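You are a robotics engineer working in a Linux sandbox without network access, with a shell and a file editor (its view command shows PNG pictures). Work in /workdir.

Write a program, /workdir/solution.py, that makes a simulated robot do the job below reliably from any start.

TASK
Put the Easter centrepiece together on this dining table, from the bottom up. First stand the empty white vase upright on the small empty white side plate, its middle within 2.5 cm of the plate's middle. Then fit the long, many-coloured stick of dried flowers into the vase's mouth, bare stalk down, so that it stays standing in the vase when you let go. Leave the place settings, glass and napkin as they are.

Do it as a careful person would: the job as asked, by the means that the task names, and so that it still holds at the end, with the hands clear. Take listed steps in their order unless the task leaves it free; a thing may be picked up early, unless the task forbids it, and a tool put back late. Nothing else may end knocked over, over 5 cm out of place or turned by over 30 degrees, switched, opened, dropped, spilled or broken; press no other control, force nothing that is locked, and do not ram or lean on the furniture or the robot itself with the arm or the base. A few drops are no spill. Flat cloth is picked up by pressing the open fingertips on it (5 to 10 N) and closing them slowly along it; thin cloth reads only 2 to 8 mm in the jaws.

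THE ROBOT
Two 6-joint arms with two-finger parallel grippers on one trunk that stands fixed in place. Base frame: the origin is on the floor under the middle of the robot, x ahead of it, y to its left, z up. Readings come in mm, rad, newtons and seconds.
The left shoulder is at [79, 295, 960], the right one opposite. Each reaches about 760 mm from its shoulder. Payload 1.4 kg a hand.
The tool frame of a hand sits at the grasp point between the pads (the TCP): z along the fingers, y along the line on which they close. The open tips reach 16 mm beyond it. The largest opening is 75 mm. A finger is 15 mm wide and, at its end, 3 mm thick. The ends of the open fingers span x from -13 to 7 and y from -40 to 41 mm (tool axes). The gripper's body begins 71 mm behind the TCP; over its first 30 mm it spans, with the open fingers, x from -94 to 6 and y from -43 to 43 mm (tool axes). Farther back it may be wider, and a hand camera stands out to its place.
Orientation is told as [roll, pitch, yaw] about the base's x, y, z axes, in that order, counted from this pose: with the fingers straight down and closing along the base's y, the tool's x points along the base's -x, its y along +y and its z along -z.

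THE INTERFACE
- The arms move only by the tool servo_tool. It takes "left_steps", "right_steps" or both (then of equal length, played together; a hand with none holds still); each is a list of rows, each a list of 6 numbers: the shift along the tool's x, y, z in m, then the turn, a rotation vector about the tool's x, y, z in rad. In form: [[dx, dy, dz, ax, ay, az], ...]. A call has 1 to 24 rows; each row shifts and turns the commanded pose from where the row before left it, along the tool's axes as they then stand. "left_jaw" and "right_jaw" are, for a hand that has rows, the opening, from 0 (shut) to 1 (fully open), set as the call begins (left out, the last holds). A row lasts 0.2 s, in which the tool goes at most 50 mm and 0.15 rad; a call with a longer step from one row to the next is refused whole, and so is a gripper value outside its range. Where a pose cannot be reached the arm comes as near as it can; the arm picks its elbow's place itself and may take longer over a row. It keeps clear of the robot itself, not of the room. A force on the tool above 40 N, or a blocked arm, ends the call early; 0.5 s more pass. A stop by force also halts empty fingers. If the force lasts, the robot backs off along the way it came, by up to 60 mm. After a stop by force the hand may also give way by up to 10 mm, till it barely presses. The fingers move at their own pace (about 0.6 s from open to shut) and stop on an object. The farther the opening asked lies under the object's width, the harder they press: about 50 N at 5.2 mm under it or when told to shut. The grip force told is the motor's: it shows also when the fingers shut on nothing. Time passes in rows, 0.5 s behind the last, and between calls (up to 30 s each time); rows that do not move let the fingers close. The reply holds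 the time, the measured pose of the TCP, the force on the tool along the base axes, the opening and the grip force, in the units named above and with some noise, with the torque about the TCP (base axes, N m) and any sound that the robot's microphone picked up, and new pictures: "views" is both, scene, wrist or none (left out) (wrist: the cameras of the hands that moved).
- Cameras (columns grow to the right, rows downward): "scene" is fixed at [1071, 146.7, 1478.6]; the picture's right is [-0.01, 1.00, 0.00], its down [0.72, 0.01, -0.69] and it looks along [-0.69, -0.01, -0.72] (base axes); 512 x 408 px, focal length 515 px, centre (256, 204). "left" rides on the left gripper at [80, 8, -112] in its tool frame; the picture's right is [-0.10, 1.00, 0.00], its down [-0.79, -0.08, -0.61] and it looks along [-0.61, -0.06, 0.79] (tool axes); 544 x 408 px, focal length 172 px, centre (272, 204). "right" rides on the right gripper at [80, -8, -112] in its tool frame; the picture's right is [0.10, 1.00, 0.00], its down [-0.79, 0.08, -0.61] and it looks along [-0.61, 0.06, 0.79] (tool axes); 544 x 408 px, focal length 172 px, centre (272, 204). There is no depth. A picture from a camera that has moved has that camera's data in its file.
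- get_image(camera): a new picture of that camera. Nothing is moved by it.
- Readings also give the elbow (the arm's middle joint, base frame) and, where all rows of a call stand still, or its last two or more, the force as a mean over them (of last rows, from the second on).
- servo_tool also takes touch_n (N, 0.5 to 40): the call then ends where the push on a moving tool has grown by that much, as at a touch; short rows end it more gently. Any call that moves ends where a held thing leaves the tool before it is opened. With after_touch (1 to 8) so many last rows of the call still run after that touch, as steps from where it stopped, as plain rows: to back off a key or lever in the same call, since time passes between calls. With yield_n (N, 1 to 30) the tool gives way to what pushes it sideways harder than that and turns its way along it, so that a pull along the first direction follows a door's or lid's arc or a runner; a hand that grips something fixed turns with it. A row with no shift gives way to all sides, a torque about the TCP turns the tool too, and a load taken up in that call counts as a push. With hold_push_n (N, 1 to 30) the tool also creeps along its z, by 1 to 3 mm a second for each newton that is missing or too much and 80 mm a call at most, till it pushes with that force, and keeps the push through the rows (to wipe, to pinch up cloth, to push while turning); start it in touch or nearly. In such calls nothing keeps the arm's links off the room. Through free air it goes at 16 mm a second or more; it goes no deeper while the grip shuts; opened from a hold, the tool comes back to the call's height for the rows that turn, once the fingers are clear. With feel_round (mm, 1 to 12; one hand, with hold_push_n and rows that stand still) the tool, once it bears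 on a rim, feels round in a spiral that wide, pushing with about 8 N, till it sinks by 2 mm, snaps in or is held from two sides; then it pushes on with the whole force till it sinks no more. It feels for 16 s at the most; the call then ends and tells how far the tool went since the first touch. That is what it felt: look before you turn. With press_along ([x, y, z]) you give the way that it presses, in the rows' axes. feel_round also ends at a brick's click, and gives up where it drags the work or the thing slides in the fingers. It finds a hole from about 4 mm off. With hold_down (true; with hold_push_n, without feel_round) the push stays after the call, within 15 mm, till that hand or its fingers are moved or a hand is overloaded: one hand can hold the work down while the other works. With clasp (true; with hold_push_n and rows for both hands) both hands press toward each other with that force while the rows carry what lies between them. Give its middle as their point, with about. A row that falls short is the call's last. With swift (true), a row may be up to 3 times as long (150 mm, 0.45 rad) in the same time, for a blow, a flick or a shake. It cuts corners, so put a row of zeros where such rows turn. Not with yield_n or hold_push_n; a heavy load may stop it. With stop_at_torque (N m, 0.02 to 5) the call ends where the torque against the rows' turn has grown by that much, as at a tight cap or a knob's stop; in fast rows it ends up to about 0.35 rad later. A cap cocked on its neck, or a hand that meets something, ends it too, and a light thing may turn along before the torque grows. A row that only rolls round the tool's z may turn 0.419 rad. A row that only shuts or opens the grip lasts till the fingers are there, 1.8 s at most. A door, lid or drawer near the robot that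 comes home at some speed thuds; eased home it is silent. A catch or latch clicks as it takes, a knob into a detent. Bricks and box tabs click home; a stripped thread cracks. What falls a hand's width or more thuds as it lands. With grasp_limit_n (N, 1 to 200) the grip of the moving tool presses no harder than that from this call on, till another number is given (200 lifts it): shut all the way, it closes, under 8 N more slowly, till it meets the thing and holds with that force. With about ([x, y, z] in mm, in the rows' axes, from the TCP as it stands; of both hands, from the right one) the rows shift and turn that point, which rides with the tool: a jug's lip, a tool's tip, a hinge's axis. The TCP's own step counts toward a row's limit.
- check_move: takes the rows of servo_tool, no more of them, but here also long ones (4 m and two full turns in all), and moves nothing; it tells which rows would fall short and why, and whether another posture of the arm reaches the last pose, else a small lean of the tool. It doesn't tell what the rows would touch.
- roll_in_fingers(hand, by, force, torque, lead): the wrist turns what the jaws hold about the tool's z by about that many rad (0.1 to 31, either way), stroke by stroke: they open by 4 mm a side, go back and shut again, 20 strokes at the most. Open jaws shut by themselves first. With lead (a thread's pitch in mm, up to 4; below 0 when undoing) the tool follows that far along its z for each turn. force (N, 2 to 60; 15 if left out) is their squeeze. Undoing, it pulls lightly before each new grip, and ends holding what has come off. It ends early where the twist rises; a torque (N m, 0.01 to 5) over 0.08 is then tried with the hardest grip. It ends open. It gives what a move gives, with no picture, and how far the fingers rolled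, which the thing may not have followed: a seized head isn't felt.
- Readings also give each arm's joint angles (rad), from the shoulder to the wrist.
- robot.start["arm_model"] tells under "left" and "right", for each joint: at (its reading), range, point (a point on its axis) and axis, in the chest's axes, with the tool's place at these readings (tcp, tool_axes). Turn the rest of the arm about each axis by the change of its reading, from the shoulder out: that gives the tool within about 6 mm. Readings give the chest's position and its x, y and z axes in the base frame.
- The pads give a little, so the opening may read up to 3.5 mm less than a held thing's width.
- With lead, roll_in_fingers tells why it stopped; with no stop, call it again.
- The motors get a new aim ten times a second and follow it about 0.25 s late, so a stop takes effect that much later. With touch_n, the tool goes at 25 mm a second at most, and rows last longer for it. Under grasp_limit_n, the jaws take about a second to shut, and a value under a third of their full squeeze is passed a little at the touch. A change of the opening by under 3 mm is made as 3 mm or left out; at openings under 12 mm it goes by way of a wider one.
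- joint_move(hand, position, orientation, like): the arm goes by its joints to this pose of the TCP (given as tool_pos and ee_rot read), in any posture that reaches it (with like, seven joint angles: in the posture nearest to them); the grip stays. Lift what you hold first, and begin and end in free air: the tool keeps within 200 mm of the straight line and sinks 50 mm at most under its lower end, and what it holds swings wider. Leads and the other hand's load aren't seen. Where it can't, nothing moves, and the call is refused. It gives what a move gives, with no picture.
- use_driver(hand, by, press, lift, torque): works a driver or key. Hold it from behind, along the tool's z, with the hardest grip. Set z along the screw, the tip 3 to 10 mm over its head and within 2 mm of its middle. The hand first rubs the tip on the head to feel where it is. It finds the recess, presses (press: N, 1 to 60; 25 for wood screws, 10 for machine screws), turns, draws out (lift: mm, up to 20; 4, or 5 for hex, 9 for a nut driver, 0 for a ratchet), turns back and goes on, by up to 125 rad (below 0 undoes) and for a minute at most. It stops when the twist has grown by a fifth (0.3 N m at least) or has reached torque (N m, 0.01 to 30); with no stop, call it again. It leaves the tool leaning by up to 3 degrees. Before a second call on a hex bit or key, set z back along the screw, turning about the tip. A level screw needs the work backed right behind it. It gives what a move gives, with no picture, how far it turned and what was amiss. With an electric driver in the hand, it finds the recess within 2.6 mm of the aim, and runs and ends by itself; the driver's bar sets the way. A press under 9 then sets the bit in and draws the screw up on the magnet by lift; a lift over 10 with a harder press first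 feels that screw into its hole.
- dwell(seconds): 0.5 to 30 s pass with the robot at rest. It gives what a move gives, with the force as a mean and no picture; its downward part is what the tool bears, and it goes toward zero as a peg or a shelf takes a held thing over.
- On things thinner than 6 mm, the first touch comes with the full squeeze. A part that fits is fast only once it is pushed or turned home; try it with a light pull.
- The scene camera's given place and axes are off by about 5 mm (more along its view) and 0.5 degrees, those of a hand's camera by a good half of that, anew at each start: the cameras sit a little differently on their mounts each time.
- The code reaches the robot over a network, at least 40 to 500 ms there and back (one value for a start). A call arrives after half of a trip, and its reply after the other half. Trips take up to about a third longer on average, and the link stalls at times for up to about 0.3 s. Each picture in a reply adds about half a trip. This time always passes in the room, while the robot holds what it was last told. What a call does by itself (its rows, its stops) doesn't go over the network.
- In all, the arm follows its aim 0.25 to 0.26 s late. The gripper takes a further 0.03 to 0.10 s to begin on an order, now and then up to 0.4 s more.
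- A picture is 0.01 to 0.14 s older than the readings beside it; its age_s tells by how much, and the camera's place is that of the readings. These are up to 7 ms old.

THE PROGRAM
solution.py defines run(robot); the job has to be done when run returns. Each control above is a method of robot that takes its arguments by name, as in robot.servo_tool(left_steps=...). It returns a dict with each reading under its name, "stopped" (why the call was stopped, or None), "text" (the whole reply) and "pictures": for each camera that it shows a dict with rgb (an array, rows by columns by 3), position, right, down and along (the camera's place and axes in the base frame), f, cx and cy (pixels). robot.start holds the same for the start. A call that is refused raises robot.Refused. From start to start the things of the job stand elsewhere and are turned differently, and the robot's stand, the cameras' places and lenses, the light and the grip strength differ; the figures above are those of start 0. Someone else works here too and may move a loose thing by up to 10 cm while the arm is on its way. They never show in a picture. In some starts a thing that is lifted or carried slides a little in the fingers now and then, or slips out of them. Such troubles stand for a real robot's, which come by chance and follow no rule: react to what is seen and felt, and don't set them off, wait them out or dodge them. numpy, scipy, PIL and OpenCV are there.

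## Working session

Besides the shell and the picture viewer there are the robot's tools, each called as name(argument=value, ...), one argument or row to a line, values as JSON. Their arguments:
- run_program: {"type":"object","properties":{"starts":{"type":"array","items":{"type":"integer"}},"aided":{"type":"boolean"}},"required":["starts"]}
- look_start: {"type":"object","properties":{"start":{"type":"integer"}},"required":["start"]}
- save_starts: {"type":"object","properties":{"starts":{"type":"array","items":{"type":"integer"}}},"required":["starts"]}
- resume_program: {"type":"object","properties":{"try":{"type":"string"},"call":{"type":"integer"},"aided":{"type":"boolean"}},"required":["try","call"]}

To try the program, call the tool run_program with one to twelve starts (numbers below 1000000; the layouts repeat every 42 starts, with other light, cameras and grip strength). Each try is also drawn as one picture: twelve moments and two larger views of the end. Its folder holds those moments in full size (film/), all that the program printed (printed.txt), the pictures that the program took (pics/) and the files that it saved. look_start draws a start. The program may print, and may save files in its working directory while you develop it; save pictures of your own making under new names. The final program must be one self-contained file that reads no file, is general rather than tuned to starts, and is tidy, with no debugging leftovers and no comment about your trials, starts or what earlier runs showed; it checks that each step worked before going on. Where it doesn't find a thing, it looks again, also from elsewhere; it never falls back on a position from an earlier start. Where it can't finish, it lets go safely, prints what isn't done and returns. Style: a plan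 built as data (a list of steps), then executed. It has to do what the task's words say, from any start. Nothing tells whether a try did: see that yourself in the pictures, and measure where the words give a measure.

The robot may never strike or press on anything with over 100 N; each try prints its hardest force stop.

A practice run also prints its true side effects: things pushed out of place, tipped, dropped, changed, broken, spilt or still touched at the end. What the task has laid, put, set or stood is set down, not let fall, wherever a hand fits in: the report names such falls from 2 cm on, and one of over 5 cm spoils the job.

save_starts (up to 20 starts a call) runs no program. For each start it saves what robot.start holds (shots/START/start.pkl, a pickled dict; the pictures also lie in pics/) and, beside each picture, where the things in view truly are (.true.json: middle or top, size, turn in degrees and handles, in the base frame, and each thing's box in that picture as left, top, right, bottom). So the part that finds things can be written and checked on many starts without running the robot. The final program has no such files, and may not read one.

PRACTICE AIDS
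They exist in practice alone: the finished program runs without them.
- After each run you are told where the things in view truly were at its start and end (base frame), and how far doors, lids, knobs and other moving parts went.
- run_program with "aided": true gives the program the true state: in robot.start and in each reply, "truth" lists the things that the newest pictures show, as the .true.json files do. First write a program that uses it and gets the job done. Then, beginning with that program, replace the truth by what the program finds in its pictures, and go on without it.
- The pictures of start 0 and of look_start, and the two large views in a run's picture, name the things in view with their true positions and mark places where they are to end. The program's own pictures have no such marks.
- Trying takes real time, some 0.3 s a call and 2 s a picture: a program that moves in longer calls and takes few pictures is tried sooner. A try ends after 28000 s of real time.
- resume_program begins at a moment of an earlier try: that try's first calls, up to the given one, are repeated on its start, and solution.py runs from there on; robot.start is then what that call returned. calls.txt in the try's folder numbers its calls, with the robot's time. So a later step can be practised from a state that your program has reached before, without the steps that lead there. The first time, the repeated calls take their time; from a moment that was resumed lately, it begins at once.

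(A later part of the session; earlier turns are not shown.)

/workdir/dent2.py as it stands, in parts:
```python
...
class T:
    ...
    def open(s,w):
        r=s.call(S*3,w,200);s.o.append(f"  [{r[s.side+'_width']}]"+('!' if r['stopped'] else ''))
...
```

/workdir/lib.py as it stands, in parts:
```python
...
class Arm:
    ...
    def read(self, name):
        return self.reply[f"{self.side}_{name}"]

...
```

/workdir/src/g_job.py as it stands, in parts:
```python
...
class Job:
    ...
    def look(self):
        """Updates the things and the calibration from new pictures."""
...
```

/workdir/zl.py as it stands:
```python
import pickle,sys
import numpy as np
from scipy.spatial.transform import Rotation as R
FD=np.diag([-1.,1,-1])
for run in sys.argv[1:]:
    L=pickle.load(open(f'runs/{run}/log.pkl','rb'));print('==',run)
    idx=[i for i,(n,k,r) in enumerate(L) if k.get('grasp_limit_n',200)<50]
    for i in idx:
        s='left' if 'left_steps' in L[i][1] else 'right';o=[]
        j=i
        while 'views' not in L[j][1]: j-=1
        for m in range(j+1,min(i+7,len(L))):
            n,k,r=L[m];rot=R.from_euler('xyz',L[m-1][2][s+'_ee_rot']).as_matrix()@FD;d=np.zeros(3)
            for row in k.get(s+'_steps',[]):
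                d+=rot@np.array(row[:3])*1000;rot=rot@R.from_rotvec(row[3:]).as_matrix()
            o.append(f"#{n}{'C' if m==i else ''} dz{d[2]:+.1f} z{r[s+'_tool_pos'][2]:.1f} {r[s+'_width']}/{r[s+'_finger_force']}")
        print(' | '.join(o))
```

```bash
cd /workdir && cat src/g_job.py
```

```text
# ------------------------------------------------------------------- the job

WORK_CENTRE, WORK_REACH, MOVED_REACH = np.array([550.0, 80.0]), 420, 130
# How far the vase may be off the plate's middle and lean: what is aimed at, and what will do at a pinch.
WELL_PLACED, PLACED = (12.0, np.radians(4.5)), (19.0, np.radians(9))
ATTEMPTS, SEARCHES, PLACINGS, DRAGS = 16, 5, 3, 4
LEEWAYS = (0, 6, 12, 20)
DRAG_LIFT = 9.0
DRAG_COST = 28  # what a pull has to gain in merit, since each grip strains the flowers

# How a thing is held: the jaws' force, the widths that they can read, and how far it can swivel and slide in them.
Hold = namedtuple("Hold", "force widths swivel slide")
HOLDS = {"vase": Hold(FULL_GRIP, (2.5, 26), 0.4, 16), "stick": Hold(2.5, (12, 40), 1.2, 32)}
EMPTY_GRIP = 0.45  # N that fingers read at most when they touch nothing
DEEP_PINCH = 7.5  # a pinch that spans the wall's curve reads at least this width
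FIRM_GRIP, LEVER_GRIP = 2.0, 0.024  # N for lifting the stick, and more for each mm off its point of balance


class Job:
    """What is known of the table, and the steps that work on it."""

    def __init__(self, robot):
        self.robot, self.rig = robot, Rig()
        self.arms = {side: Arm(robot, side, self.rig) for side in BASES}
        self.things, self.seen, self.views, self.overviews = {}, set(), [], []
        self.calibrated, self.placings = {"scene"}, 0
        self.arm = self.holding = self.held = self.grip = self.pose_for = self.middle = None
        self.yaw = self.azimuth = self.twist = self.leeway = 0.0

    # Looking

    def take_pictures(self):
        reply = self.robot.servo_tool(left_steps=[STILL], right_steps=[STILL], views="both")
        for arm in self.arms.values():
            arm.reply = reply
            self.rig.doubt(arm.side, arm.read_joints())
        self.views = [View(camera, shot, self.arms[camera].read_joints() if camera in self.arms else None)
                      for camera, shot in reply["pictures"].items()]
        self.rig.place(self.views)

    def search_area(self, name):
        if name not in self.seen:
            return WORK_CENTRE, WORK_REACH
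        return KINDS[name].numbers(self.things[name])[:2], MOVED_REACH

    def locate(self, views):
        """The things that are not in a hand and that one picture at least shows well."""
        found = {"plate": locate_plate(views, *self.search_area("plate"))[0]}
        if self.holding != "vase":
            found["vase"] = locate_vase(views, *self.search_area("vase"), found["plate"])[0]
        if self.holding != "stick":
            sticks = [locate_lying_stick(views)] + ([locate_standing_stick(views, found["vase"])] if "vase" in found else [])
            found["stick"] = max(sticks, key=lambda stick: stick[1])[0]
        self.ratings = {name: np.round([KINDS[name].fit(view, view.eye, thing, 1)[0] for view in views], 2).tolist() for name, thing in found.items()}
        return {name: thing for name, thing in found.items()
                if any(KINDS[name].fit(view, view.eye, thing, 1)[0] > KINDS[name].least for view in views)}

    def look(self):
        """Updates the things and the calibration from new pictures."""
        self.take_pictures()
        seen = self.locate([view for view in self.views if view.camera in self.calibrated])
        marks = {name: thing for name, thing in seen.items() if name != "stick" or thing.along[2] == 0}
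        for view in self.views:
            if marks and view.camera in self.arms:
                self.rig.align(view, marks)
        sightings = [sight(view, name, thing) for view in self.views for name, thing in marks.items()]
        sightings = [s for s in sightings if s.rating > KINDS[s.name].least]
        if sightings:
            seen.update(self.rig.learn(sightings, marks))
            self.calibrated.update(s.view.camera for s in sightings)
        self.rig.place(self.views)
        self.things.update(seen)
        self.seen = set(seen)

    def room(self, arm, **changes):
        """The room around an arm, without what is held and with some things put elsewhere or left out."""
        other = next(other for other in self.arms.values() if other is not arm)
        things = {**self.things, **changes, self.holding: None}
        return Room(arm, other, [thing for thing in things.values() if thing is not None], self.leeway)

    def with_least_leeway(self, planner, name):
        """A plan that keeps the usual gaps or, where there is none, one that comes closer to the things."""
        for self.leeway in LEEWAYS:
            merit, *plan = planner()
            if np.isfinite(merit):
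                return plan
        raise Setback(f"the {name} is where no hand can take it")

    def find_napkin(self):
        """The napkin stands in the hands' way; it is looked for until two looks together leave no doubt."""
        if "plate" in self.things and (len(self.overviews) < 6 or "napkin" not in self.things):
            self.overviews = self.overviews[-6:] + self.views
            self.rig.place(self.overviews)
            napkin = locate_napkin(self.overviews, self.things["plate"], 300)
            if napkin:
                self.things["napkin"] = napkin

    def take_posts(self, shunned):
        """Takes both hands clear of the work, to where their cameras see it; tells whether one moved."""
        targets = np.vstack([np.atleast_2d(KINDS[name].marks(thing) if name in KINDS else thing.fold + 80 * UP)
                             for name, thing in self.things.items()] or [vector(*WORK_CENTRE, TABLE)])
        scene, moved = np.array(self.robot.start["pictures"]["scene"]["position"], float), False
        for arm in sorted(self.arms.values(), key=lambda arm: arm is not self.arm):
            room = self.room(arm)
            post = plan_post(room, targets, scene, shunned)
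            if post is not None:
                arm.opening, moved = FULL_OPENING, True
                arm.follow(plan_route(room, post, FULL_OPENING))
        self.arm = None
        return moved

    def survey(self):
        """Finds all things with the hands clear of them, from other places if need be."""
        shunned = []
        self.look()
        self.find_napkin()
        for _ in range(SEARCHES):
            if self.take_posts(shunned) or shunned:
                self.look()
                self.find_napkin()
            missing = sorted(set(KINDS) - self.seen | {"napkin"} - set(self.things))
            if not missing:
                self.middle = runner_middle(next(view for view in self.views if view.camera == "scene"), self.things["plate"])
                return
            shunned = shunned[-4:] + [view.eye.position[0] for view in self.views if view.camera in self.arms]
        raise DeadEnd("not in sight: " + ", ".join(missing))

    def spot(self):
        return Vase(self.things["plate"] + PLATE_WELL * UP, UP)

    def vase_is_on_plate(self):
        vase, fussy = self.things["vase"], self.placings < PLACINGS and not self.stick_is_in_vase()
        offset, lean = WELL_PLACED if fussy else PLACED
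        middle = vase.foot + VASE_HEIGHT / 2 * vase.axis
        return length((middle - self.things["plate"])[:2]) < offset and vase.axis[2] > np.cos(lean)

    def stick_is_in_vase(self):
        return self.things["stick"].along[2] > 0.7

    # Moves that both things need

    def approach(self, name, opening):
        """Brings the open fingers close over a thing, looking twice on the way down; gives the pose for taking it."""
        arm, planned = self.arm, self.pose_for(self.things[name])
        arm.opening = opening
        arm.follow(plan_route(self.room(arm), arm.solve(hovering(planned, HOVER)), opening))
        for height, pace in ((NEAR, STEADY), (0.8 * NEAR, SLOW)):
            self.look()
            pose = self.pose_for(self.things[name])
            if name not in self.seen or length(pose.position - planned.position) > 25:
                raise Setback(f"the {name} is no longer where it was")
            arm.move(hovering(pose, height), pace)
        return pose

    def straddle(self, name, pose):
        self.arm.move(pose, SLOW)
        self.arm.settle()
        if length(self.arm.miss()) > 9:
            raise Setback(f"the fingers did not get around the {name}")

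    def close_on(self, name):
        self.arm.shut_jaws(HOLDS[name].force)
        if not HOLDS[name].widths[0] < self.arm.read("width") < HOLDS[name].widths[1]:
            raise Setback(f"the fingers missed the {name}")
        self.holding, self.arm.trail = name, [self.arm.aim]

    def feels(self, name):
        return self.arm.read("width") > HOLDS[name].widths[0] and self.arm.read("finger_force") > EMPTY_GRIP

    def check_hold(self):
        """Looks at the room and at how the thing sits in the fingers; gives where it is."""
        arm, name = self.arm, self.holding
        self.look()
        if not self.feels(name):
            raise Setback(f"the {name} has slipped out of the fingers")
        held, offset, rating = locate_held(self.views, arm.side, KINDS[name].fit, arm.pose, self.held, HOLDS[name])
        if rating < 0.6 * KINDS[name].least:
            raise Setback(f"it cannot be seen how the {name} sits in the fingers")
        self.held = held
        self.rig.shift(arm.side, offset)
        return carried(arm.pose, held)

    def release(self, opening):
        arm = self.arm
        self.things[self.holding], self.holding = carried(arm.pose, self.held), None
        if arm.weight:
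            arm.bear(0, arm.load_point)
        arm.open_jaws(opening)

    def rise(self):
        """Lifts the open hand off what it has let go."""
        arm = self.arm
        for goal in approach_poses(arm.goal)[1::-1]:
            arm.move_towards(goal)

    def back_out(self):
        """After a setback: puts back what is held and lifts the hand clear."""
        arm, name = self.arm, self.holding
        self.seen, self.holding = set(), None
        if arm is None:
            return
        if name:
            arm.await_jaws()
            if self.feels(name):
                arm.follow([aim + arm.misreading for aim in arm.trail[::-1]], STEADY)
        arm.bear(0, arm.load_point)
        if arm.opening < STICK_OPENING:
            arm.open_jaws(PINCH_OPENING)
        if arm.pose.position[2] < TABLE + NAPKIN_HEIGHT + NEAR:
            self.rise()

    # The vase

    def best_pinch(self):
        """Merit, hold, heading and hand for taking the vase to the plate."""
        return max(((*plan_pinch(self.room(arm, vase=None), self.things["vase"], self.spot()), arm)
                    for arm in self.arms.values()), key=lambda plan: plan[0])

    def reach_for_vase(self):
        self.held, self.yaw, self.arm = self.with_least_leeway(self.best_pinch, "vase")
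        self.pose_for = lambda vase: pinch_pose(self.arm, self.held, vase, self.yaw)
        self.straddle("vase", self.approach("vase", PINCH_OPENING))

    def pinch_vase(self):
        arm = self.arm
        self.close_on("vase")
        for _ in range(2):
            if arm.read("width") < DEEP_PINCH:
                arm.open_jaws(PINCH_OPENING)
                self.rig.shift(arm.side, 5 * UP)
                arm.move(self.pose_for(self.things["vase"]), SLOW)
                self.close_on("vase")

    def lift_vase(self):
        arm = self.arm
        arm.bear(VASE_WEIGHT, self.held.foot + 0.45 * VASE_HEIGHT * self.held.axis)
        arm.move(hovering(arm.goal, TABLE + VASE_CARRY - self.things["vase"].foot[2]), SLOW)
        self.check_hold()

    def carry_vase(self):
        arm = self.arm
        for _ in range(4):
            room, spot = self.room(arm), self.spot()
            (self.yaw,), (merit,) = best_yaws(room, Vase(self.held.foot[None], self.held.axis[None]), spot)
            if not np.isfinite(merit):
                raise Setback("the vase cannot be stood on the plate in this hold")
            arm.follow(plan_carry(room, self.held, spot.foot + (VASE_CARRY - PLATE_WELL) * UP, self.yaw), STEADY)
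            arm.settle()
            vase = self.check_hold()
            if "plate" in self.seen and length((vase.foot - self.spot().foot)[:2]) < 15 and vase.axis[2] > np.cos(0.1):
                return
        raise Setback("the vase did not get over the plate")

    def set_vase_down(self):
        arm, pose = self.arm, self.pose_for(self.spot())
        arm.move(raised(pose, 20), SLOW)
        arm.settle()
        arm.move(raised(pose, -3), SLOW)
        self.release(PINCH_OPENING)
        self.placings += 1
        self.rise()

    # The stick

    def best_pick(self, stick):
        """Merit, grip and hand for taking the stick to the vase."""
        return max(((*plan_stick_pick(self.room(arm, stick=None), stick, self.things["vase"], self.middle), arm)
                    for arm in self.arms.values()), key=lambda plan: plan[0])

    def reach_for_stick(self):
        """The fingertips feel for the table, so that they can close just clear of it.

        They come to that height from above; the joints' friction then keeps the round stick from pushing them up.
        """
        arm, self.held = self.arm, stick_in_hand(self.grip)
        self.pose_for = lambda stick: grip_pose(self.grip, stick)
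        pose = self.approach("stick", STICK_OPENING)
        touch = raised(pose, (STICK_OPENING / 2 - STICK_RADIUS) * abs(np.sin(self.grip.roll)) - TIP_CLEARANCE)
        arm.move(raised(touch, -6), SLOW)
        early = arm.pose.position[2] - touch.position[2]
        if early > 11:
            raise Setback("the fingers did not get down to the table")
        self.rig.shift(arm.side, -early * UP)
        arm.move(raised(pose, 12), SLOW)
        self.straddle("stick", pose)
        if arm.miss()[2] > 1:
            arm.move(raised(pose, -arm.miss()[2]), SLOW)

    def firm_up_grip(self):
        """A higher force limit would crush the flowers, so the jaws close anew until they stop at a firm grip."""
        arm = self.arm
        for slack in np.linspace(5, 9, 6):
            if arm.read("finger_force") > FIRM_GRIP + LEVER_GRIP * abs(self.grip.place - STICK_BALANCE):
                return
            arm.open_jaws(arm.read("width") + slack)
            self.close_on("stick")

    def way_inward(self):
        """How far the stick would have to slide towards its tip to lie over the middle of the runner."""
        stick = self.things["stick"]
        return (stick.tip + STICK_BALANCE * stick.along - self.middle) @ stick.along

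    def best_drags(self):
        """Merit, and plan and hand for each pull that draws the stick along itself to a better place for lifting it."""
        stick, rooms = self.things["stick"], [self.room(arm, stick=None) for arm in self.arms.values()]

        def worth(slide):
            return self.best_pick(slid(stick, slide))[0] - 0.15 * abs(slide - self.way_inward())

        slides = [way * far for way in (1, -1) for far in np.arange(30, free_run(rooms[0], self.views, stick, way), 30)]
        goal, done, drags = max([0, *slides], key=worth), [0], []
        while len(drags) < DRAGS:
            merit, drag, arm = max(((*plan_stick_drag(room, slid(stick, done[-1]), goal - done[-1]), room.arm)
                                    for room in rooms), key=lambda plan: plan[0])
            if not np.isfinite(merit):
                break
            drags.append((drag, arm))
            done.append(done[-1] + drag.stroke)
        merits = [worth(slide) - DRAG_COST * count for count, slide in enumerate(done)]
        return max(merits), drags[:np.argmax(merits)]

    def draw_stick_inward(self):
        """Draws the stick away from the table's edge and from its neighbours, so that it can be taken in the middle."""
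        for _ in range(DRAGS):
            drags, = self.with_least_leeway(self.best_drags, "stick")
            if not drags:
                return
            drag, arm = drags[0]
            self.grip, self.arm = drag.grip, arm
            self.reach_for_stick()
            self.close_on("stick")
            arm.fix_jaws()
            self.grip = drag.grip._replace(lean=drag.last_lean)
            self.held, drawn = stick_in_hand(self.grip), self.pose_for(slid(self.things["stick"], drag.stroke))
            arm.move(raised(arm.goal, DRAG_LIFT), SLOW)
            arm.move_towards(raised(drawn, DRAG_LIFT), SLOW)
            arm.move(raised(arm.goal, 3 - DRAG_LIFT), SLOW)
            self.release(STICK_OPENING)
            self.rise()
            self.survey()

    def lift_stick(self):
        self.grip, self.arm = self.with_least_leeway(lambda: self.best_pick(self.things["stick"]), "stick")
        self.reach_for_stick()
        self.close_on("stick")
        self.firm_up_grip()
        self.arm.fix_jaws()
        for pose in plan_stick_lift(self.room(self.arm), self.held, self.way_inward()):
            self.arm.move_towards(pose)
        self.check_hold()

    def raise_stick_over_vase(self):
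        arm = self.arm
        for _ in range(5):
            room, vase = self.room(arm), self.things["vase"]
            merit, self.azimuth, self.twist = plan_insertion(room, self.held, vase, arm.joints, self.middle)
            if not np.isfinite(merit) or not self.vase_is_on_plate():
                raise Setback("the stick cannot be stood in the vase")
            arm.follow(plan_route(room, arm.solve(self.insertion()[0]), 0, self.held), STEADY)
            self.check_hold()
            poses = self.insertion()
            if ("vase" in self.seen and length(poses[0].position - arm.pose.position) < 25
                    and insertion_gap(self.room(arm), poses) > TIGHT / 2):
                return
        raise Setback("the stick did not get over the vase")

    def insertion(self):
        return insertion_poses(self.held, self.things["vase"], self.azimuth, self.twist)

    def stand_stick_in_vase(self):
        arm, (over, inside, leaning) = self.arm, self.insertion()
        arm.move(over, SLOW)
        arm.move(inside, SLOW)
        tip = self.check_hold().tip - self.things["vase"].foot
        if length(tip[:2]) > VASE_BORE or tip[2] > VASE_HEIGHT:
            raise Setback("the stalk did not go into the vase")
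        arm.move(self.insertion()[-1], SLOW)
        self.release(FULL_OPENING)
        arm.move_towards(withdrawn(arm.goal))


Goal = namedtuple("Goal", "wording reached steps")
PLAN = [
    Goal("stand the vase on the side plate", Job.vase_is_on_plate,
         [Job.reach_for_vase, Job.pinch_vase, Job.lift_vase, Job.carry_vase, Job.set_vase_down]),
    Goal("stand the flower stick in the vase", Job.stick_is_in_vase,
         [Job.draw_stick_inward, Job.lift_stick, Job.raise_stick_over_vase, Job.stand_stick_in_vase]),
]


def run(robot):
    job, pending, upset = Job(robot), PLAN, False
    for attempt in range(ATTEMPTS + 1):
        try:
            if upset:
                job.back_out()
            upset = False
            job.survey()
            pending = [goal for goal in PLAN if not goal.reached(job)]
            if not pending or attempt == ATTEMPTS:
                break
            for step in pending[0].steps:
                step(job)
        except (Setback, robot.Refused) as setback:
            print("Setback:", setback)
            upset = True
        except DeadEnd as dead_end:
            print("Giving up:", dead_end)
            break
    for goal in pending:
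        print("Not done:", goal.wording)
```

```bash
cd /workdir && cat src/e_motion.py; cat t52.py; cat dev.py; cat final.py; cat build.sh
```

```text
# -------------------------------------------------------------------- motion

FULL_OPENING, FULL_GRIP = 75.0, 200
JAW_PLAY = [1.0, 5.5], [0.8, -1.3]  # at these forces the jaws' aim lies this far above the opening that is read
JOINT_FRICTION = np.radians([0.18, 0.7, 0.42, 0.55, 0.3, 0.3])
JOINT_STIFFNESS = np.array([80.0, 80.0, 40.0, 10.0, 10.0, 10.0])
FAST, STEADY, SLOW = 35, 18, 8  # mm a row
STILL = [0.0] * 6


class Arm:
    """One arm, moved by its true joint angles.

    The commands lead these by the joints' friction, by the sag under a load
    and by a trim that the readings give.
    """

    def __init__(self, robot, side, rig):
        self.robot, self.side, self.rig = robot, side, rig
        self.reply, self.opening, self.ordered = robot.start, FULL_OPENING, None
        self.weight, self.load_point, self.lead = 0.0, np.zeros(3), np.zeros(6)
        self.command, self.aim, self.trim = self.read_pose(), self.read_joints(), np.zeros(6)
        self.trail = []
        self.lens = View(side, robot.start["pictures"][side], self.aim)
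        rig.find_mount(self.lens, self.read("width"))
        self.mount = Eye((self.lens.eye.position[0] - self.command.position) @ self.command.rotation,
                         self.lens.eye.axes[0] @ self.command.rotation)

    def read(self, name):
        return self.reply[f"{self.side}_{name}"]

    def read_pose(self):
        return Pose(np.array(self.read("tool_pos"), float),
                    Rotation.from_euler("xyz", self.read("ee_rot")).as_matrix() @ FINGERS_DOWN)

    def read_joints(self):
        return inverse(BASES[self.side], self.read_pose())

    @property
    def base(self):
        return BASES[self.side] + self.rig.errors_of(self.side)[ARM_SHIFT]

    @property
    def misreading(self):
        return self.rig.errors_of(self.side)[JOINTS]

    @property
    def joints(self):
        return self.read_joints() + self.misreading

    @property
    def pose(self):
        return forward(self.base, self.joints)

    @property
    def goal(self):
        """The pose that the tool was last sent to."""
        return forward(self.base, self.aim + self.misreading)

    def margin(self, joints):
        """How far these angles are from the limits, both as they truly are and as they would be read."""
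        return np.minimum(joint_margin(joints), joint_margin(joints - self.misreading))

    def solve(self, pose):
        return inverse(self.base, pose)

    def sag(self, joints):
        pose = forward(self.base, joints + np.vstack([np.zeros(6), 1e-3 * np.eye(6)]))
        heights = (pose.position + pose.rotation @ self.load_point)[:, 2]
        return self.weight * (heights[1:] - heights[0]) / JOINT_STIFFNESS

    def rows_to(self, aim, pace):
        self.lead = np.clip(self.lead + 2 * (aim - self.aim), -JOINT_FRICTION, JOINT_FRICTION)
        self.trim, self.aim = np.where(self.trim * (aim - self.aim) < 0, 0, self.trim), aim
        goal = forward(BASES[self.side], within_limits(aim + self.lead + self.trim + self.sag(aim)))
        shift, twist = goal.position - self.command.position, rotvec_of(self.command.rotation.T @ goal.rotation)
        count = int(np.ceil(max(length(shift) / pace, 250 * length(twist) / pace, 1e-6)))
        rows = [[*map(float, (self.command.rotation @ spin(twist * k / count)).T @ shift / count / 1000),
                 *map(float, twist / count)] for k in range(count)]
        self.command = goal
        return rows

    def send(self, rows, **options):
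        for k in range(0, len(rows), 24):
            jaw = {f"{self.side}_jaw": self.opening / FULL_OPENING} if self.opening != self.ordered else {}
            self.reply = self.robot.servo_tool(**{f"{self.side}_steps": rows[k:k + 24]}, **jaw, **options)
            self.ordered = self.opening
            if self.reply["stopped"]:
                self.command, self.aim, self.trim = self.read_pose(), self.read_joints(), np.zeros(6)
                raise Setback(self.reply["stopped"])

    def follow(self, path, pace=FAST):
        aims = [joints - self.misreading for joints in path]
        self.trail += aims
        self.send([row for aim in aims for row in self.rows_to(aim, pace)])

    def line(self, goal):
        """Joint angles along the straight way from the present aim to a pose."""
        start = self.goal
        shift, twist = goal.position - start.position, rotvec_of(goal.rotation @ start.rotation.T)
        t = np.linspace(0, 1, 2 + int(max(length(shift), 250 * length(twist)) / 7.5))[1:, None]
        return self.solve(Pose(start.position + t * shift, spin(t * twist) @ start.rotation))

    def move(self, goal, pace=STEADY):
        path = self.line(goal)
        if length(forward(self.base, within_limits(path[-1])).position - goal.position) > 8:
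            raise Setback("the pose is out of reach")
        self.follow(path[::-1][::pace // SLOW][::-1], pace)

    def move_towards(self, goal, pace=STEADY):
        """Goes as far along the straight way as the joints allow."""
        path = self.line(goal)
        path = path[np.minimum.accumulate(self.margin(path)) >= min(0, self.margin(self.joints))]
        self.follow(path[::-1][::pace // SLOW][::-1], pace)

    def miss(self):
        """From where the tool should be to where it is."""
        return self.read_pose().position - forward(BASES[self.side], self.aim).position

    def settle(self):
        """Trims the commands until the tool is where it should be."""
        for _ in range(2):
            if length(self.miss()) < 3:
                break
            self.trim = np.clip(self.trim + self.aim - self.read_joints(), -0.05, 0.05)
            self.send(self.rows_to(self.aim, SLOW))

    def bear(self, weight, point):
        """Takes up or gives off a load without moving the aim."""
        self.weight, self.load_point, self.trim = weight, point, np.zeros(6)
        self.send(self.rows_to(self.aim, SLOW))

    def await_jaws(self):
        for _ in range(6):
            width = self.read("width")
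            self.send([STILL])
            if abs(self.read("width") - width) < 0.35:
                break

    def open_jaws(self, opening):
        self.opening = opening
        self.send([STILL] * 4)
        self.await_jaws()
        self.send([STILL], grasp_limit_n=FULL_GRIP)

    def shut_jaws(self, force):
        self.opening = 0.0
        self.send([STILL] * 6, grasp_limit_n=force)
        self.await_jaws()

    def fix_jaws(self):
        """Keeps the fingers where they are; told to shut, they would follow up on a soft thing in steps that crush it."""
        self.opening = self.read("width") + np.interp(self.read("finger_force"), *JAW_PLAY)
        self.send([STILL])
from t29 import *
import lib
def gs(g): return f's{g.place} w{g.way} ln{np.degrees(g.lean):.0f} ro{np.degrees(g.roll):.0f}'
for n in map(int,sys.argv[1:]):
  job=mockjob(n);job.things['vase']=job.spot();job.middle=runner_middle([v for v in job.views if v.camera=='scene'][0],job.things['plate'])
  st=job.things['stick'];side=np.cross(UP,st.along)
  lib.bare_runner=lambda views,p:((p-st.tip)@st.along<400)&(np.abs((p-job.middle)@side)<130)
  for d,a in [(0,-5),(30,0),(45,-4),(72,-5),(72,5),(100,0),(100,-6),(130,6),(130,-6),(160,0)]:
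    al=turn(2,np.radians(a))@st.along;c=slid(st,d).tip+(179+d/2)*st.along;job.things['stick']=Stick(c-(179+d/2)*al,al);o=[];t0=time.time()
    try:
        for _ in range(4):
            dr,=job.with_least_leeway(job.best_drags,'s')
            if not dr: break
            (g,D,ll),arm=dr[0];lw=job.leeway;job.leeway=0
            gaps=[int(job.room(arm,stick=None).pose_gap(approach_poses(grip_pose(g._replace(lean=g.lean+t*(ll-g.lean)),slid(job.things["stick"],t*D))),STICK_OPENING)) for t in np.linspace(0,1,8)]
            o.append(f'| L{lw} drag {D:.0f} {arm.side[0]} gap {min(gaps)} {gs(g)}>{np.degrees(ll):.0f}');job.things['stick']=slid(job.things['stick'],D)
        g,arm=job.with_least_leeway(lambda:job.best_pick(job.things['stick']),'s');o.append(f'| L{job.leeway} pick {arm.side[0]} {gs(g)} in {job.way_inward():.0f}')
    except Setback: o.append('DEAD')
    print(n,d,a,f'{time.time()-t0:.0f}s',*o,flush=True)
"""dev wrapper: logs against truth when aided"""
import sys,pickle,time;sys.path.insert(0,'/workdir')
import lib
from lib import *
from devvis import things_of
LOG=[];f0=lambda v:np.round(np.asarray(v,float)).astype(int).tolist()
out=open('dev.txt','w')
def say(*a):
    print(*a,file=out);out.flush()
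class Spy:
    def __init__(s,r): s.r=r;s.start=r.start;s.Refused=r.Refused;s.n=0;s.last=r.start
    def servo_tool(s,**k):
        rep=s.r.servo_tool(**k);s.n+=1;s.last=rep
        LOG.append((s.n,{a:b for a,b in k.items()},{a:b for a,b in rep.items() if a not in('pictures',)}))
        return rep
def hook(name,after):
    f=getattr(Job,name)
    def g(job,*a,**k):
        t0=time.process_time();r=f(job,*a,**k);after(job,name,time.process_time()-t0);return r
    g.__name__=name;setattr(Job,name,g)
    for goal in PLAN:
        goal.steps[:]=[g if s is f else s for s in goal.steps]
def tr(job): return job.robot.last.get('truth') or []
def one(job,n):
    l=[t for t in tr(job) if t['name']==n and 'centre' in t];return l[0] if l else None
def centre(n,t): return t.foot+60*t.axis if n=='vase' else t.tip+179*t.along if n=='stick' else t+8*UP
NAMES={'vase':'vase','plate':'side plate','stick':'dried flower palm'}
def head(job): return f"#{job.robot.n} t={job.robot.last['clock']:.0f}"
def looked(job,name,dt):
    o=[]
    for n in sorted(job.seen):
        t=one(job,NAMES[n]);c=centre(n,job.things[n]);o.append(f"{n} {max(job.ratings[n]):.2f} {f0(c)}"+(f" err {f0(c-t['centre'])}" if t else '')+(f" tilt {np.degrees(np.arccos(job.things[n].axis[2])):.0f}/{t and t['tilt']}" if n=='vase' and c[2]>821 else ''))
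    say(head(job),f'look {dt:.1f}s',' | '.join(o),'MISSING '+str({k:[round(x,2) for x in v] for k,v in job.ratings.items() if k not in job.seen}) if set(job.ratings)-job.seen else '')
    say('      ',[(a,b,round(float(np.linalg.norm(c)),1)) for a,b,c in getattr(job.rig,'last',[])],'L',np.round(np.degrees(job.rig.errors_of('left')[:6]),1).tolist(),f0(job.rig.errors_of('left')[6:9]))
def heldf(job,name,dt):
    n=job.holding;th=carried(job.arm.pose,job.held);t=one(job,NAMES[n]);c=centre(n,th)
    say('       HELD',*locate_held.last,('depth %.0f'%(120+job.held[0]@job.held[1]) if n=='vase' else 's %.0f'%-(job.held[0]@job.held[1])),'w',job.arm.read('width'),'tilt %.0f'%np.degrees(np.arccos(th[1][2])),f0(c),(f"err {f0(c-t['centre'])} {t.get('tilt')} {t.get('foot_top_z')}" if t else ''))
def stepped(job,name,dt):
    a=job.arm
    say(head(job),name,f'{dt:.1f}s',*((a.side,'tcp',f0(a.pose.position),'miss',f0(a.miss()),'q',np.round(a.joints,2).tolist(),'w',a.read('width'),'g',a.read('finger_force'),'F',a.read('contact_force')) if a else ()))
    if name=='straddle': say('       hold',f0(job.held[0]),np.round(job.held[1],2).tolist(),'tilt %.0f'%np.degrees(np.arccos(-a.pose.rotation[2,2])))
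def surveyed(job,name,dt):
    t=one(job,'folded daffodil napkin');b,r,o=getattr(locate_napkin,'last',(np.zeros(3),0,[]));say(head(job),'survey',f0(b[:2]),f0(np.degrees(b[2])),round(r,2),np.round(o,2),t and t['centre'],[f0(a.pose.position) for a in job.arms.values()])
import copy
LOOKS=[]
_look=Job.look
def look(job):
    before=dict(n=job.robot.n+1,errors=job.rig.errors.copy(),cov=job.rig.covariance.copy(),things=dict(job.things),seen=set(job.seen),holding=job.holding,held=job.held,side=job.arm and job.arm.side,calibrated=set(job.calibrated))
    _look(job)
    rep=job.robot.last
    before.update(reply={k:v for k,v in rep.items() if k!='pictures'},shots={c:{k:(cv2.imencode('.png',np.asarray(v))[1] if k=='rgb' else v) for k,v in sh.items()} for c,sh in rep['pictures'].items()},errors2=job.rig.errors.copy(),things2=dict(job.things))
    LOOKS.append(before)
Job.look=look
hook('look',looked);hook('check_hold',heldf);hook('survey',surveyed)
for n in ('straddle','close_on','release','back_out','lift_vase','carry_vase','lift_stick','raise_stick_over_vase'): hook(n,stepped)
_init=Setback.__init__
def init(s,*a): _init(s,*a);say('   SETBACK',*a)
Setback.__init__=init
def run(robot):
    try: lib.run(Spy(robot))
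    finally: pickle.dump(LOG,open('log.pkl','wb'));pickle.dump(LOOKS,open('looks.pkl','wb'))
import re,glob
parts=[open(f).read().strip('\n') for f in sorted(glob.glob('/workdir/src/[a-z]_*.py'))]
s='\n\n\n'.join(parts)+'\n'
s=''.join(l for l in s.splitlines(True) if not re.match(r'\s*(self\.ratings|self\.last|locate_napkin\.last|locate_held\.last) = ',l))
open('/workdir/solution.py','w').write(s)
print(len(s.splitlines()),'lines; longest',max(map(len,s.splitlines())))
#!/bin/sh
cd /workdir; cat src/[a-z]_*.py > lib.py
```

```bash
cd /workdir && python3 - <<'E'
s=open('src/g_job.py').read()
s=s.replace("""        shunned = []
        self.look()
""","""        shunned, self.leeway = [], 0
        self.look()
""")
open('src/g_job.py','w').write(s)
E
sh build.sh; (timeout 550 python3 t52.py 3 > o3.txt 2>&1 &) ; timeout 550 python3 t52.py 9; cat o3.txt
```

```text
9 0 -5 0s | L0 pick l s289 w-1 ln20 ro10 in 228
9 30 0 2s | L0 drag 180 l gap 13 s124 w1 ln-10 ro20>26 | L0 pick l s205 w-1 ln10 ro10 in 16
9 45 -4 1s | L0 drag -60 l gap 6 s289 w-1 ln20 ro0>14 | L0 pick l s257 w-1 ln20 ro10 in 242
9 72 -5 2s | L6 drag -60 l gap 4 s140 w1 ln0 ro20>-12 | L0 pick l s289 w-1 ln20 ro0 in 216
9 72 5 2s | L0 drag 150 l gap 28 s140 w1 ln-10 ro20>20 | L0 pick l s205 w-1 ln10 ro10 in 1
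9 100 0 2s | L0 drag 120 l gap 26 s140 w1 ln0 ro20>30 | L0 pick l s205 w-1 ln10 ro20 in 6
9 100 -6 3s | L6 drag -75 l gap 7 s160 w1 ln0 ro20>-15 | L0 drag -30 l gap 15 s289 w-1 ln20 ro0>20 | L0 pick l s289 w-1 ln20 ro0 in 233
9 130 6 2s | L0 drag 90 l gap 36 s124 w1 ln10 ro20>23 | L0 pick l s205 w-1 ln0 ro20 in 2
9 130 -6 3s | L6 drag -120 l gap 7 s140 w1 ln10 ro20>-14 | L0 pick l s289 w-1 ln20 ro0 in 218
9 160 0 2s | L0 drag 60 l gap 41 s124 w1 ln20 ro20>32 | L0 pick l s205 w-1 ln10 ro20 in 6
3 0 -5 2s | L0 drag 240 l gap 11 s124 w1 ln-20 ro20>28 | L0 pick l s205 w1 ln30 ro10 in -25
3 30 0 2s | L0 drag 180 l gap 14 s124 w1 ln-10 ro10>26 | L0 pick l s205 w-1 ln10 ro0 in 1
3 45 -4 2s | L0 drag 180 l gap 25 s124 w1 ln-10 ro20>26 | L0 pick l s182 w1 ln30 ro10 in -11
3 72 -5 2s | L0 drag 150 l gap 31 s140 w1 ln-10 ro20>20 | L0 pick l s182 w1 ln30 ro10 in -7
3 72 5 2s | L0 drag 150 l gap 30 s140 w1 ln-10 ro10>28 | L0 pick l s205 w-1 ln10 ro10 in -15
3 100 0 2s | L0 drag 90 l gap 41 s124 w1 ln0 ro20>13 | L0 pick l s205 w-1 ln10 ro0 in 21
3 100 -6 2s | L0 drag 120 l gap 43 s124 w1 ln0 ro20>24 | L0 pick l s182 w1 ln30 ro10 in -4
3 130 6 2s | L0 drag 90 l gap 46 s124 w1 ln10 ro10>28 | L0 pick l s205 w-1 ln10 ro10 in -14
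3 130 -6 2s | L0 drag 90 l gap 44 s124 w1 ln10 ro20>23 | L0 pick l s182 w1 ln30 ro10 in -4
```

```bash
cd /workdir && cp dev.py solution.py && cat gl.py ss.sh sm.sh
```

```text
import pickle,sys
for run in sys.argv[1:]:
    o=[];on=None
    for n,k,r in pickle.load(open(f'runs/{run}/log.pkl','rb')):
        for s in('left','right'):
            if s+'_steps' in k and k.get('grasp_limit_n',200)<50: on=s;o.append(f"\n  #{n} lim{k['grasp_limit_n']} {s[0]}:")
            if on==s and k.get(s+'_jaw',0)>0.55: on=None
        if on: o.append(f"{r[on+'_width']}/{r[on+'_finger_force']}"+('!' if r['stopped'] else ''))
    print(run,*o)
#!/bin/sh
# stick part of a run's log
for r in "$@"; do echo "== $r"; ./sm.sh $r | awk '/ release /{f++} f' | grep -E "close_on|SETB|release|HELD|hold" | sed -e 's/ q \[[^]]*\]//' -e 's/ F \[.*//' -e 's/  */ /g' -e 's/HELD \[[^]]*\]/HELD/' -e 's/ err .*//' | tail -n +2; python3 zl.py $r | tail -n +2; done
#!/bin/sh
# short view of a run's log
for r in "$@"; do echo "=== $r"; grep -v "^       \[" runs/$r/dev.txt | sed -e 's/ look [0-9.]*s/ L/' -e 's/ [0-9.]*s left/ l/' -e 's/ [0-9.]*s right/ R/' -e 's/, /,/g' | cut -c1-230; done
```

run_program(
  starts=[200,208,209,210,211,212,213,216],
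  aided=true,
)

```text
start 200: the program ran to its end; ended at 304 s after 116 calls; force stops 0; side effects: none; picture: runs/086_start200/film.png
truly, at the start (base frame, mm): vase middle [684.0, 273.0, 820.0], turned 144.0 degrees; side plate middle [488.0, 7.0, 768.0], turned 135.0 degrees; dried flower palm middle [429.0, 82.0, 775.0], turned -135.0 degrees; soup spoon middle [206.0, 294.0, 766.0], turned -42.0 degrees; tall glass middle [352.0, 146.0, 828.0], turned 135.0 degrees; folded daffodil napkin middle [374.0, 115.0, 837.0], turned -133.0 degrees; soup plate middle [382.0, 393.0, 784.0], turned 126.0 degrees; boiled egg half middle [395.0, 380.0, 777.0], turned 39.0 degrees; glass charger plate middle [382.0, 396.0, 770.0], turned -154.0 degrees; sausage slice middle [386.0, 424.0, 773.0], turned 135.0 degrees; fork middle [490.0, 569.0, 766.0], turned -48.0 degrees
truly, at the end (base frame, mm): vase middle [491.0, 4.0, 824.0], turned 121.0 degrees; side plate middle [488.0, 7.0, 768.0], turned 135.0 degrees; dried flower palm middle [506.0, 56.0, 926.0], turned 73.0 degrees; boiled egg half middle [395.0, 380.0, 777.0], turned 39.0 degrees; soup plate middle [382.0, 393.0, 784.0], turned 126.0 degrees; glass charger plate middle [382.0, 396.0, 770.0], turned -154.0 degrees; sausage slice middle [386.0, 424.0, 773.0], turned 135.0 degrees; tall glass middle [352.0, 146.0, 828.0], turned 135.0 degrees; soup spoon middle [206.0, 294.0, 766.0], turned -42.0 degrees; folded daffodil napkin middle [374.0, 115.0, 837.0], turned -133.0 degrees; fork middle [682.0, -191.0, 766.0], turned 137.0 degrees; fork middle [490.0, 569.0, 766.0], turned -48.0 degrees
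Setback: stopped in row 1 (left hand): the held thing left the tool; the commanded pose is now the measured one

start 208: the program ran to its end; ended at 208 s after 87 calls; force stops 0; side effects: none; picture: runs/086_start208/film.png
truly, at the start (base frame, mm): vase middle [716.0, 166.0, 820.0], turned 39.0 degrees; side plate middle [559.0, -64.0, 768.0], turned 135.0 degrees; dried flower palm middle [500.0, 12.0, 775.0], turned -135.0 degrees; soup spoon middle [277.0, 223.0, 766.0], turned -42.0 degrees; tall glass middle [423.0, 76.0, 828.0], turned 135.0 degrees; folded daffodil napkin middle [444.0, 45.0, 837.0], turned -133.0 degrees; soup plate middle [452.0, 322.0, 784.0], turned 126.0 degrees; boiled egg half middle [466.0, 309.0, 777.0], turned 39.0 degrees; glass charger plate middle [453.0, 325.0, 770.0], turned -154.0 degrees; sausage slice middle [457.0, 353.0, 773.0], turned 135.0 degrees
truly, at the end (base frame, mm): vase middle [560.0, -67.0, 824.0], turned 33.0 degrees; side plate middle [559.0, -64.0, 768.0], turned 135.0 degrees; dried flower palm middle [577.0, -16.0, 926.0], turned 75.0 degrees; vase top [560.0, -67.0, 770.0], turned 33.0 degrees; boiled egg half middle [466.0, 309.0, 777.0], turned 39.0 degrees; soup plate middle [452.0, 322.0, 784.0], turned 126.0 degrees; glass charger plate middle [453.0, 325.0, 770.0], turned -154.0 degrees; sausage slice middle [457.0, 353.0, 773.0], turned 135.0 degrees; tall glass middle [423.0, 76.0, 828.0], turned 135.0 degrees; folded daffodil napkin middle [444.0, 45.0, 837.0], turned -133.0 degrees; soup spoon middle [277.0, 223.0, 766.0], turned -42.0 degrees; fork middle [561.0, 498.0, 766.0], turned -48.0 degrees; fork middle [753.0, -262.0, 766.0], turned 137.0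 degrees

start 209: the program ran to its end; ended at 211 s after 84 calls; force stops 0; side effects: easter palm broken; picture: runs/086_start209/film.png
truly, at the start (base frame, mm): vase middle [716.0, 181.0, 820.0], turned -70.0 degrees; side plate middle [559.0, -64.0, 768.0], turned 135.0 degrees; dried flower palm middle [500.0, 12.0, 775.0], turned -135.0 degrees; soup spoon middle [277.0, 223.0, 766.0], turned -42.0 degrees; tall glass middle [423.0, 76.0, 828.0], turned 135.0 degrees; folded daffodil napkin middle [444.0, 45.0, 837.0], turned -133.0 degrees; soup plate middle [452.0, 322.0, 784.0], turned 126.0 degrees; boiled egg half middle [466.0, 309.0, 777.0], turned 39.0 degrees; glass charger plate middle [453.0, 325.0, 770.0], turned -154.0 degrees; sausage slice middle [457.0, 353.0, 773.0], turned 135.0 degrees
truly, at the end (base frame, mm): vase middle [562.0, -66.0, 824.0], turned -72.0 degrees; side plate middle [559.0, -64.0, 768.0], turned 135.0 degrees; dried flower palm middle [609.0, -38.0, 925.0], turned 28.0 degrees; vase top [562.0, -66.0, 770.0], turned -72.0 degrees; boiled egg half middle [466.0, 309.0, 777.0], turned 39.0 degrees; soup plate middle [452.0, 322.0, 784.0], turned 126.0 degrees; glass charger plate middle [453.0, 325.0, 770.0], turned -154.0 degrees; sausage slice middle [457.0, 353.0, 773.0], turned 135.0 degrees; tall glass middle [423.0, 76.0, 828.0], turned 135.0 degrees; folded daffodil napkin middle [444.0, 45.0, 837.0], turned -133.0 degrees; fork middle [561.0, 498.0, 766.0], turned -48.0 degrees; fork middle [753.0, -262.0, 766.0], turned 137.0 degrees; soup spoon middle [277.0, 223.0, 766.0], turned -42.0 degrees; tall glass middle [859.0, 504.0, 828.0], turned 135.0 degrees; folded daffodil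 napkin middle [888.0, 485.0, 837.0], turned -140.0 degrees

start 210: the program ran to its end; ended at 205 s after 87 calls; force stops 0; side effects: none; picture: runs/086_start210/film.png
truly, at the start (base frame, mm): vase middle [671.0, 272.0, 820.0], turned 140.0 degrees; side plate middle [453.0, -28.0, 768.0], turned 135.0 degrees; dried flower palm middle [394.0, 47.0, 775.0], turned -135.0 degrees; tall glass middle [317.0, 111.0, 828.0], turned 135.0 degrees; folded daffodil napkin middle [338.0, 80.0, 837.0], turned -133.0 degrees; boiled egg half middle [360.0, 344.0, 777.0], turned 39.0 degrees; soup plate middle [346.0, 357.0, 784.0], turned 126.0 degrees; soup spoon middle [171.0, 258.0, 766.0], turned -42.0 degrees; glass charger plate middle [346.0, 361.0, 770.0], turned -154.0 degrees; sausage slice middle [351.0, 388.0, 773.0], turned 135.0 degrees; fork middle [455.0, 534.0, 766.0], turned -48.0 degrees; fork middle [647.0, -226.0, 766.0], turned 137.0 degrees
truly, at the end (base frame, mm): vase middle [453.0, -32.0, 824.0], turned 109.0 degrees; side plate middle [453.0, -28.0, 768.0], turned 135.0 degrees; dried flower palm middle [430.0, -78.0, 927.0], turned -116.0 degrees; vase top [453.0, -32.0, 770.0], turned 109.0 degrees; boiled egg half middle [360.0, 344.0, 777.0], turned 39.0 degrees; soup plate middle [346.0, 357.0, 784.0], turned 126.0 degrees; glass charger plate middle [346.0, 361.0, 770.0], turned -154.0 degrees; sausage slice middle [351.0, 388.0, 773.0], turned 135.0 degrees; tall glass middle [317.0, 111.0, 828.0], turned 135.0 degrees; folded daffodil napkin middle [338.0, 80.0, 837.0], turned -133.0 degrees; fork middle [455.0, 534.0, 766.0], turned -48.0 degrees; soup spoon middle [171.0, 258.0, 766.0], turned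 -42.0 degrees; fork middle [647.0, -226.0, 766.0], turned 137.0 degrees; tall glass middle [753.0, 540.0, 828.0], turned 135.0 degrees; folded daffodil napkin middle [782.0, 520.0, 837.0], turned -140.0 degrees

start 211: the program ran to its end; ended at 227 s after 89 calls; force stops 0; side effects: none; picture: runs/086_start211/film.png
truly, at the start (base frame, mm): vase middle [643.0, 187.0, 820.0], turned 124.0 degrees; side plate middle [488.0, -64.0, 768.0], turned 135.0 degrees; dried flower palm middle [429.0, 12.0, 775.0], turned -135.0 degrees; tall glass middle [352.0, 76.0, 828.0], turned 135.0 degrees; boiled egg half middle [395.0, 309.0, 777.0], turned 39.0 degrees; soup plate middle [382.0, 322.0, 784.0], turned 126.0 degrees; folded daffodil napkin middle [374.0, 45.0, 837.0], turned -133.0 degrees; soup spoon middle [206.0, 223.0, 766.0], turned -42.0 degrees; glass charger plate middle [382.0, 325.0, 770.0], turned -154.0 degrees; sausage slice middle [386.0, 353.0, 773.0], turned 135.0 degrees; fork middle [490.0, 498.0, 766.0], turned -48.0 degrees
truly, at the end (base frame, mm): vase middle [490.0, -67.0, 824.0], turned 103.0 degrees; side plate middle [488.0, -64.0, 768.0], turned 135.0 degrees; dried flower palm middle [523.0, -23.0, 926.0], turned 50.0 degrees; vase top [490.0, -67.0, 770.0], turned 103.0 degrees; boiled egg half middle [395.0, 309.0, 777.0], turned 39.0 degrees; soup plate middle [382.0, 322.0, 784.0], turned 126.0 degrees; glass charger plate middle [382.0, 325.0, 770.0], turned -154.0 degrees; sausage slice middle [386.0, 353.0, 773.0], turned 135.0 degrees; tall glass middle [352.0, 76.0, 828.0], turned 135.0 degrees; folded daffodil napkin middle [374.0, 45.0, 837.0], turned -133.0 degrees; soup spoon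 middle [206.0, 223.0, 766.0], turned -42.0 degrees; fork middle [490.0, 498.0, 766.0], turned -48.0 degrees; fork middle [682.0, -262.0, 766.0], turned 137.0 degrees; tall glass middle [789.0, 504.0, 828.0], turned 135.0 degrees

start 212: the program ran to its end; ended at 266 s after 109 calls; force stops 0; side effects: none; picture: runs/086_start212/film.png
truly, at the start (base frame, mm): vase middle [691.0, 288.0, 820.0], turned 146.0 degrees; side plate middle [488.0, 7.0, 768.0], turned 135.0 degrees; dried flower palm middle [429.0, 82.0, 775.0], turned -135.0 degrees; tall glass middle [352.0, 146.0, 828.0], turned 135.0 degrees; folded daffodil napkin middle [374.0, 115.0, 837.0], turned -133.0 degrees; soup spoon middle [206.0, 294.0, 766.0], turned -42.0 degrees; boiled egg half middle [395.0, 380.0, 777.0], turned 39.0 degrees; soup plate middle [382.0, 393.0, 784.0], turned 126.0 degrees; glass charger plate middle [382.0, 396.0, 770.0], turned -154.0 degrees; sausage slice middle [386.0, 424.0, 773.0], turned 135.0 degrees; fork middle [490.0, 569.0, 766.0], turned -48.0 degrees
truly, at the end (base frame, mm): vase middle [489.0, 3.0, 824.0], turned 120.0 degrees; side plate middle [488.0, 7.0, 768.0], turned 135.0 degrees; dried flower palm middle [507.0, 55.0, 926.0], turned 70.0 degrees; vase top [489.0, 3.0, 770.0], turned 120.0 degrees; boiled egg half middle [395.0, 380.0, 777.0], turned 39.0 degrees; soup plate middle [382.0, 393.0, 784.0], turned 126.0 degrees; glass charger plate middle [382.0, 396.0, 770.0], turned -154.0 degrees; sausage slice middle [386.0, 424.0, 773.0], turned 135.0 degrees; tall glass middle [352.0, 146.0, 828.0], turned 135.0 degrees; soup spoon middle [206.0, 294.0, 766.0], turned -42.0 degrees; folded daffodil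 napkin middle [374.0, 115.0, 837.0], turned -133.0 degrees; fork middle [490.0, 569.0, 766.0], turned -48.0 degrees; fork middle [682.0, -191.0, 766.0], turned 137.0 degrees
Setback: stopped in row 3 (left hand): the held thing left the tool; the commanded pose is now the measured one

start 213: the program ran to its end; ended at 390 s after 171 calls; force stops 0; side effects: easter palm broken; picture: runs/086_start213/film.png
truly, at the start (base frame, mm): vase middle [731.0, 263.0, 820.0], turned -29.0 degrees; side plate middle [523.0, -28.0, 768.0], turned 135.0 degrees; dried flower palm middle [464.0, 47.0, 775.0], turned -135.0 degrees; soup spoon middle [242.0, 258.0, 766.0], turned -42.0 degrees; tall glass middle [387.0, 111.0, 828.0], turned 135.0 degrees; folded daffodil napkin middle [409.0, 80.0, 837.0], turned -133.0 degrees; soup plate middle [417.0, 357.0, 784.0], turned 126.0 degrees; boiled egg half middle [430.0, 344.0, 777.0], turned 39.0 degrees; glass charger plate middle [417.0, 361.0, 770.0], turned -154.0 degrees; sausage slice middle [422.0, 388.0, 773.0], turned 135.0 degrees; fork middle [525.0, 534.0, 766.0], turned -48.0 degrees
truly, at the end (base frame, mm): vase middle [523.0, -31.0, 824.0], turned -60.0 degrees; side plate middle [523.0, -28.0, 768.0], turned 135.0 degrees; dried flower palm middle [486.0, 13.0, 924.0], turned 134.0 degrees; vase top [523.0, -31.0, 770.0], turned -60.0 degrees; boiled egg half middle [430.0, 344.0, 777.0], turned 39.0 degrees; soup plate middle [417.0, 357.0, 784.0], turned 126.0 degrees; glass charger plate middle [417.0, 361.0, 770.0], turned -154.0 degrees; sausage slice middle [422.0, 388.0, 773.0], turned 135.0 degrees; tall glass middle [387.0, 111.0, 828.0], turned 135.0 degrees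; folded daffodil napkin middle [409.0, 80.0, 837.0], turned -133.0 degrees; fork middle [525.0, 534.0, 766.0], turned -48.0 degrees; soup spoon middle [242.0, 258.0, 766.0], turned -42.0 degrees; fork middle [718.0, -226.0, 766.0], turned 137.0 degrees; tall glass middle [824.0, 540.0, 828.0], turned 135.0 degrees
Setback: stopped in row 7 (left hand): the held thing left the tool; the commanded pose is now the measured one
Setback: stopped in row 13 (left hand): the held thing left the tool; the commanded pose is now the measured one
Setback: the vase is no longer where it was
Setback: the stick cannot be stood in the vase

start 216: the program ran to its end; ended at 267 s after 102 calls; force stops 0; side effects: none; picture: runs/086_start216/film.png
truly, at the start (base frame, mm): vase middle [726.0, 18.0, 820.0], turned -8.0 degrees; side plate middle [350.0, -40.0, 768.0], turned 90.0 degrees; dried flower palm middle [362.0, 55.0, 775.0], turned -180.0 degrees; vase top [726.0, 18.0, 766.0], turned -8.0 degrees; tall glass middle [352.0, 155.0, 828.0], turned 90.0 degrees; folded daffodil napkin middle [346.0, 117.0, 837.0], turned -178.0 degrees; fork middle [348.0, -317.0, 766.0], turned 92.0 degrees; soup spoon middle [353.0, 362.0, 766.0], turned -87.0 degrees; boiled egg half middle [548.0, 289.0, 777.0], turned -6.0 degrees; soup plate middle [547.0, 308.0, 784.0], turned 81.0 degrees; soup plate middle [552.0, -270.0, 784.0], turned -115.0 degrees; glass charger plate middle [550.0, -270.0, 770.0], turned 73.0 degrees; boiled egg half middle [549.0, -291.0, 777.0], turned -2.0 degrees; glass charger plate middle [550.0, 310.0, 770.0], turned 161.0 degrees; sausage slice middle [572.0, -252.0, 773.0], turned 90.0 degrees; sausage slice middle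 [573.0, 327.0, 773.0], turned 90.0 degrees
truly, at the end (base frame, mm): vase middle [353.0, -43.0, 824.0], turned -20.0 degrees; side plate middle [350.0, -41.0, 768.0], turned 90.0 degrees; dried flower palm middle [401.0, -22.0, 926.0], turned 23.0 degrees; vase top [353.0, -43.0, 770.0], turned -20.0 degrees; fork middle [348.0, -317.0, 766.0], turned 92.0 degrees; soup spoon middle [353.0, 362.0, 766.0], turned -87.0 degrees; tall glass middle [352.0, 155.0, 828.0], turned 90.0 degrees; folded daffodil napkin middle [346.0, 117.0, 837.0], turned -178.0 degrees; soup plate middle [547.0, 308.0, 784.0], turned 81.0 degrees; boiled egg half middle [548.0, 289.0, 777.0], turned -6.0 degrees; glass charger plate middle [550.0, 310.0, 770.0], turned 161.0 degrees; boiled egg half middle [549.0, -291.0, 777.0], turned -2.0 degrees; soup plate middle [552.0, -270.0, 784.0], turned -115.0 degrees; sausage slice middle [573.0, 327.0, 773.0], turned 90.0 degrees; glass charger plate middle [550.0, -270.0, 770.0], turned 73.0 degrees; sausage slice middle [572.0, -252.0, 773.0], turned 90.0 degrees
```

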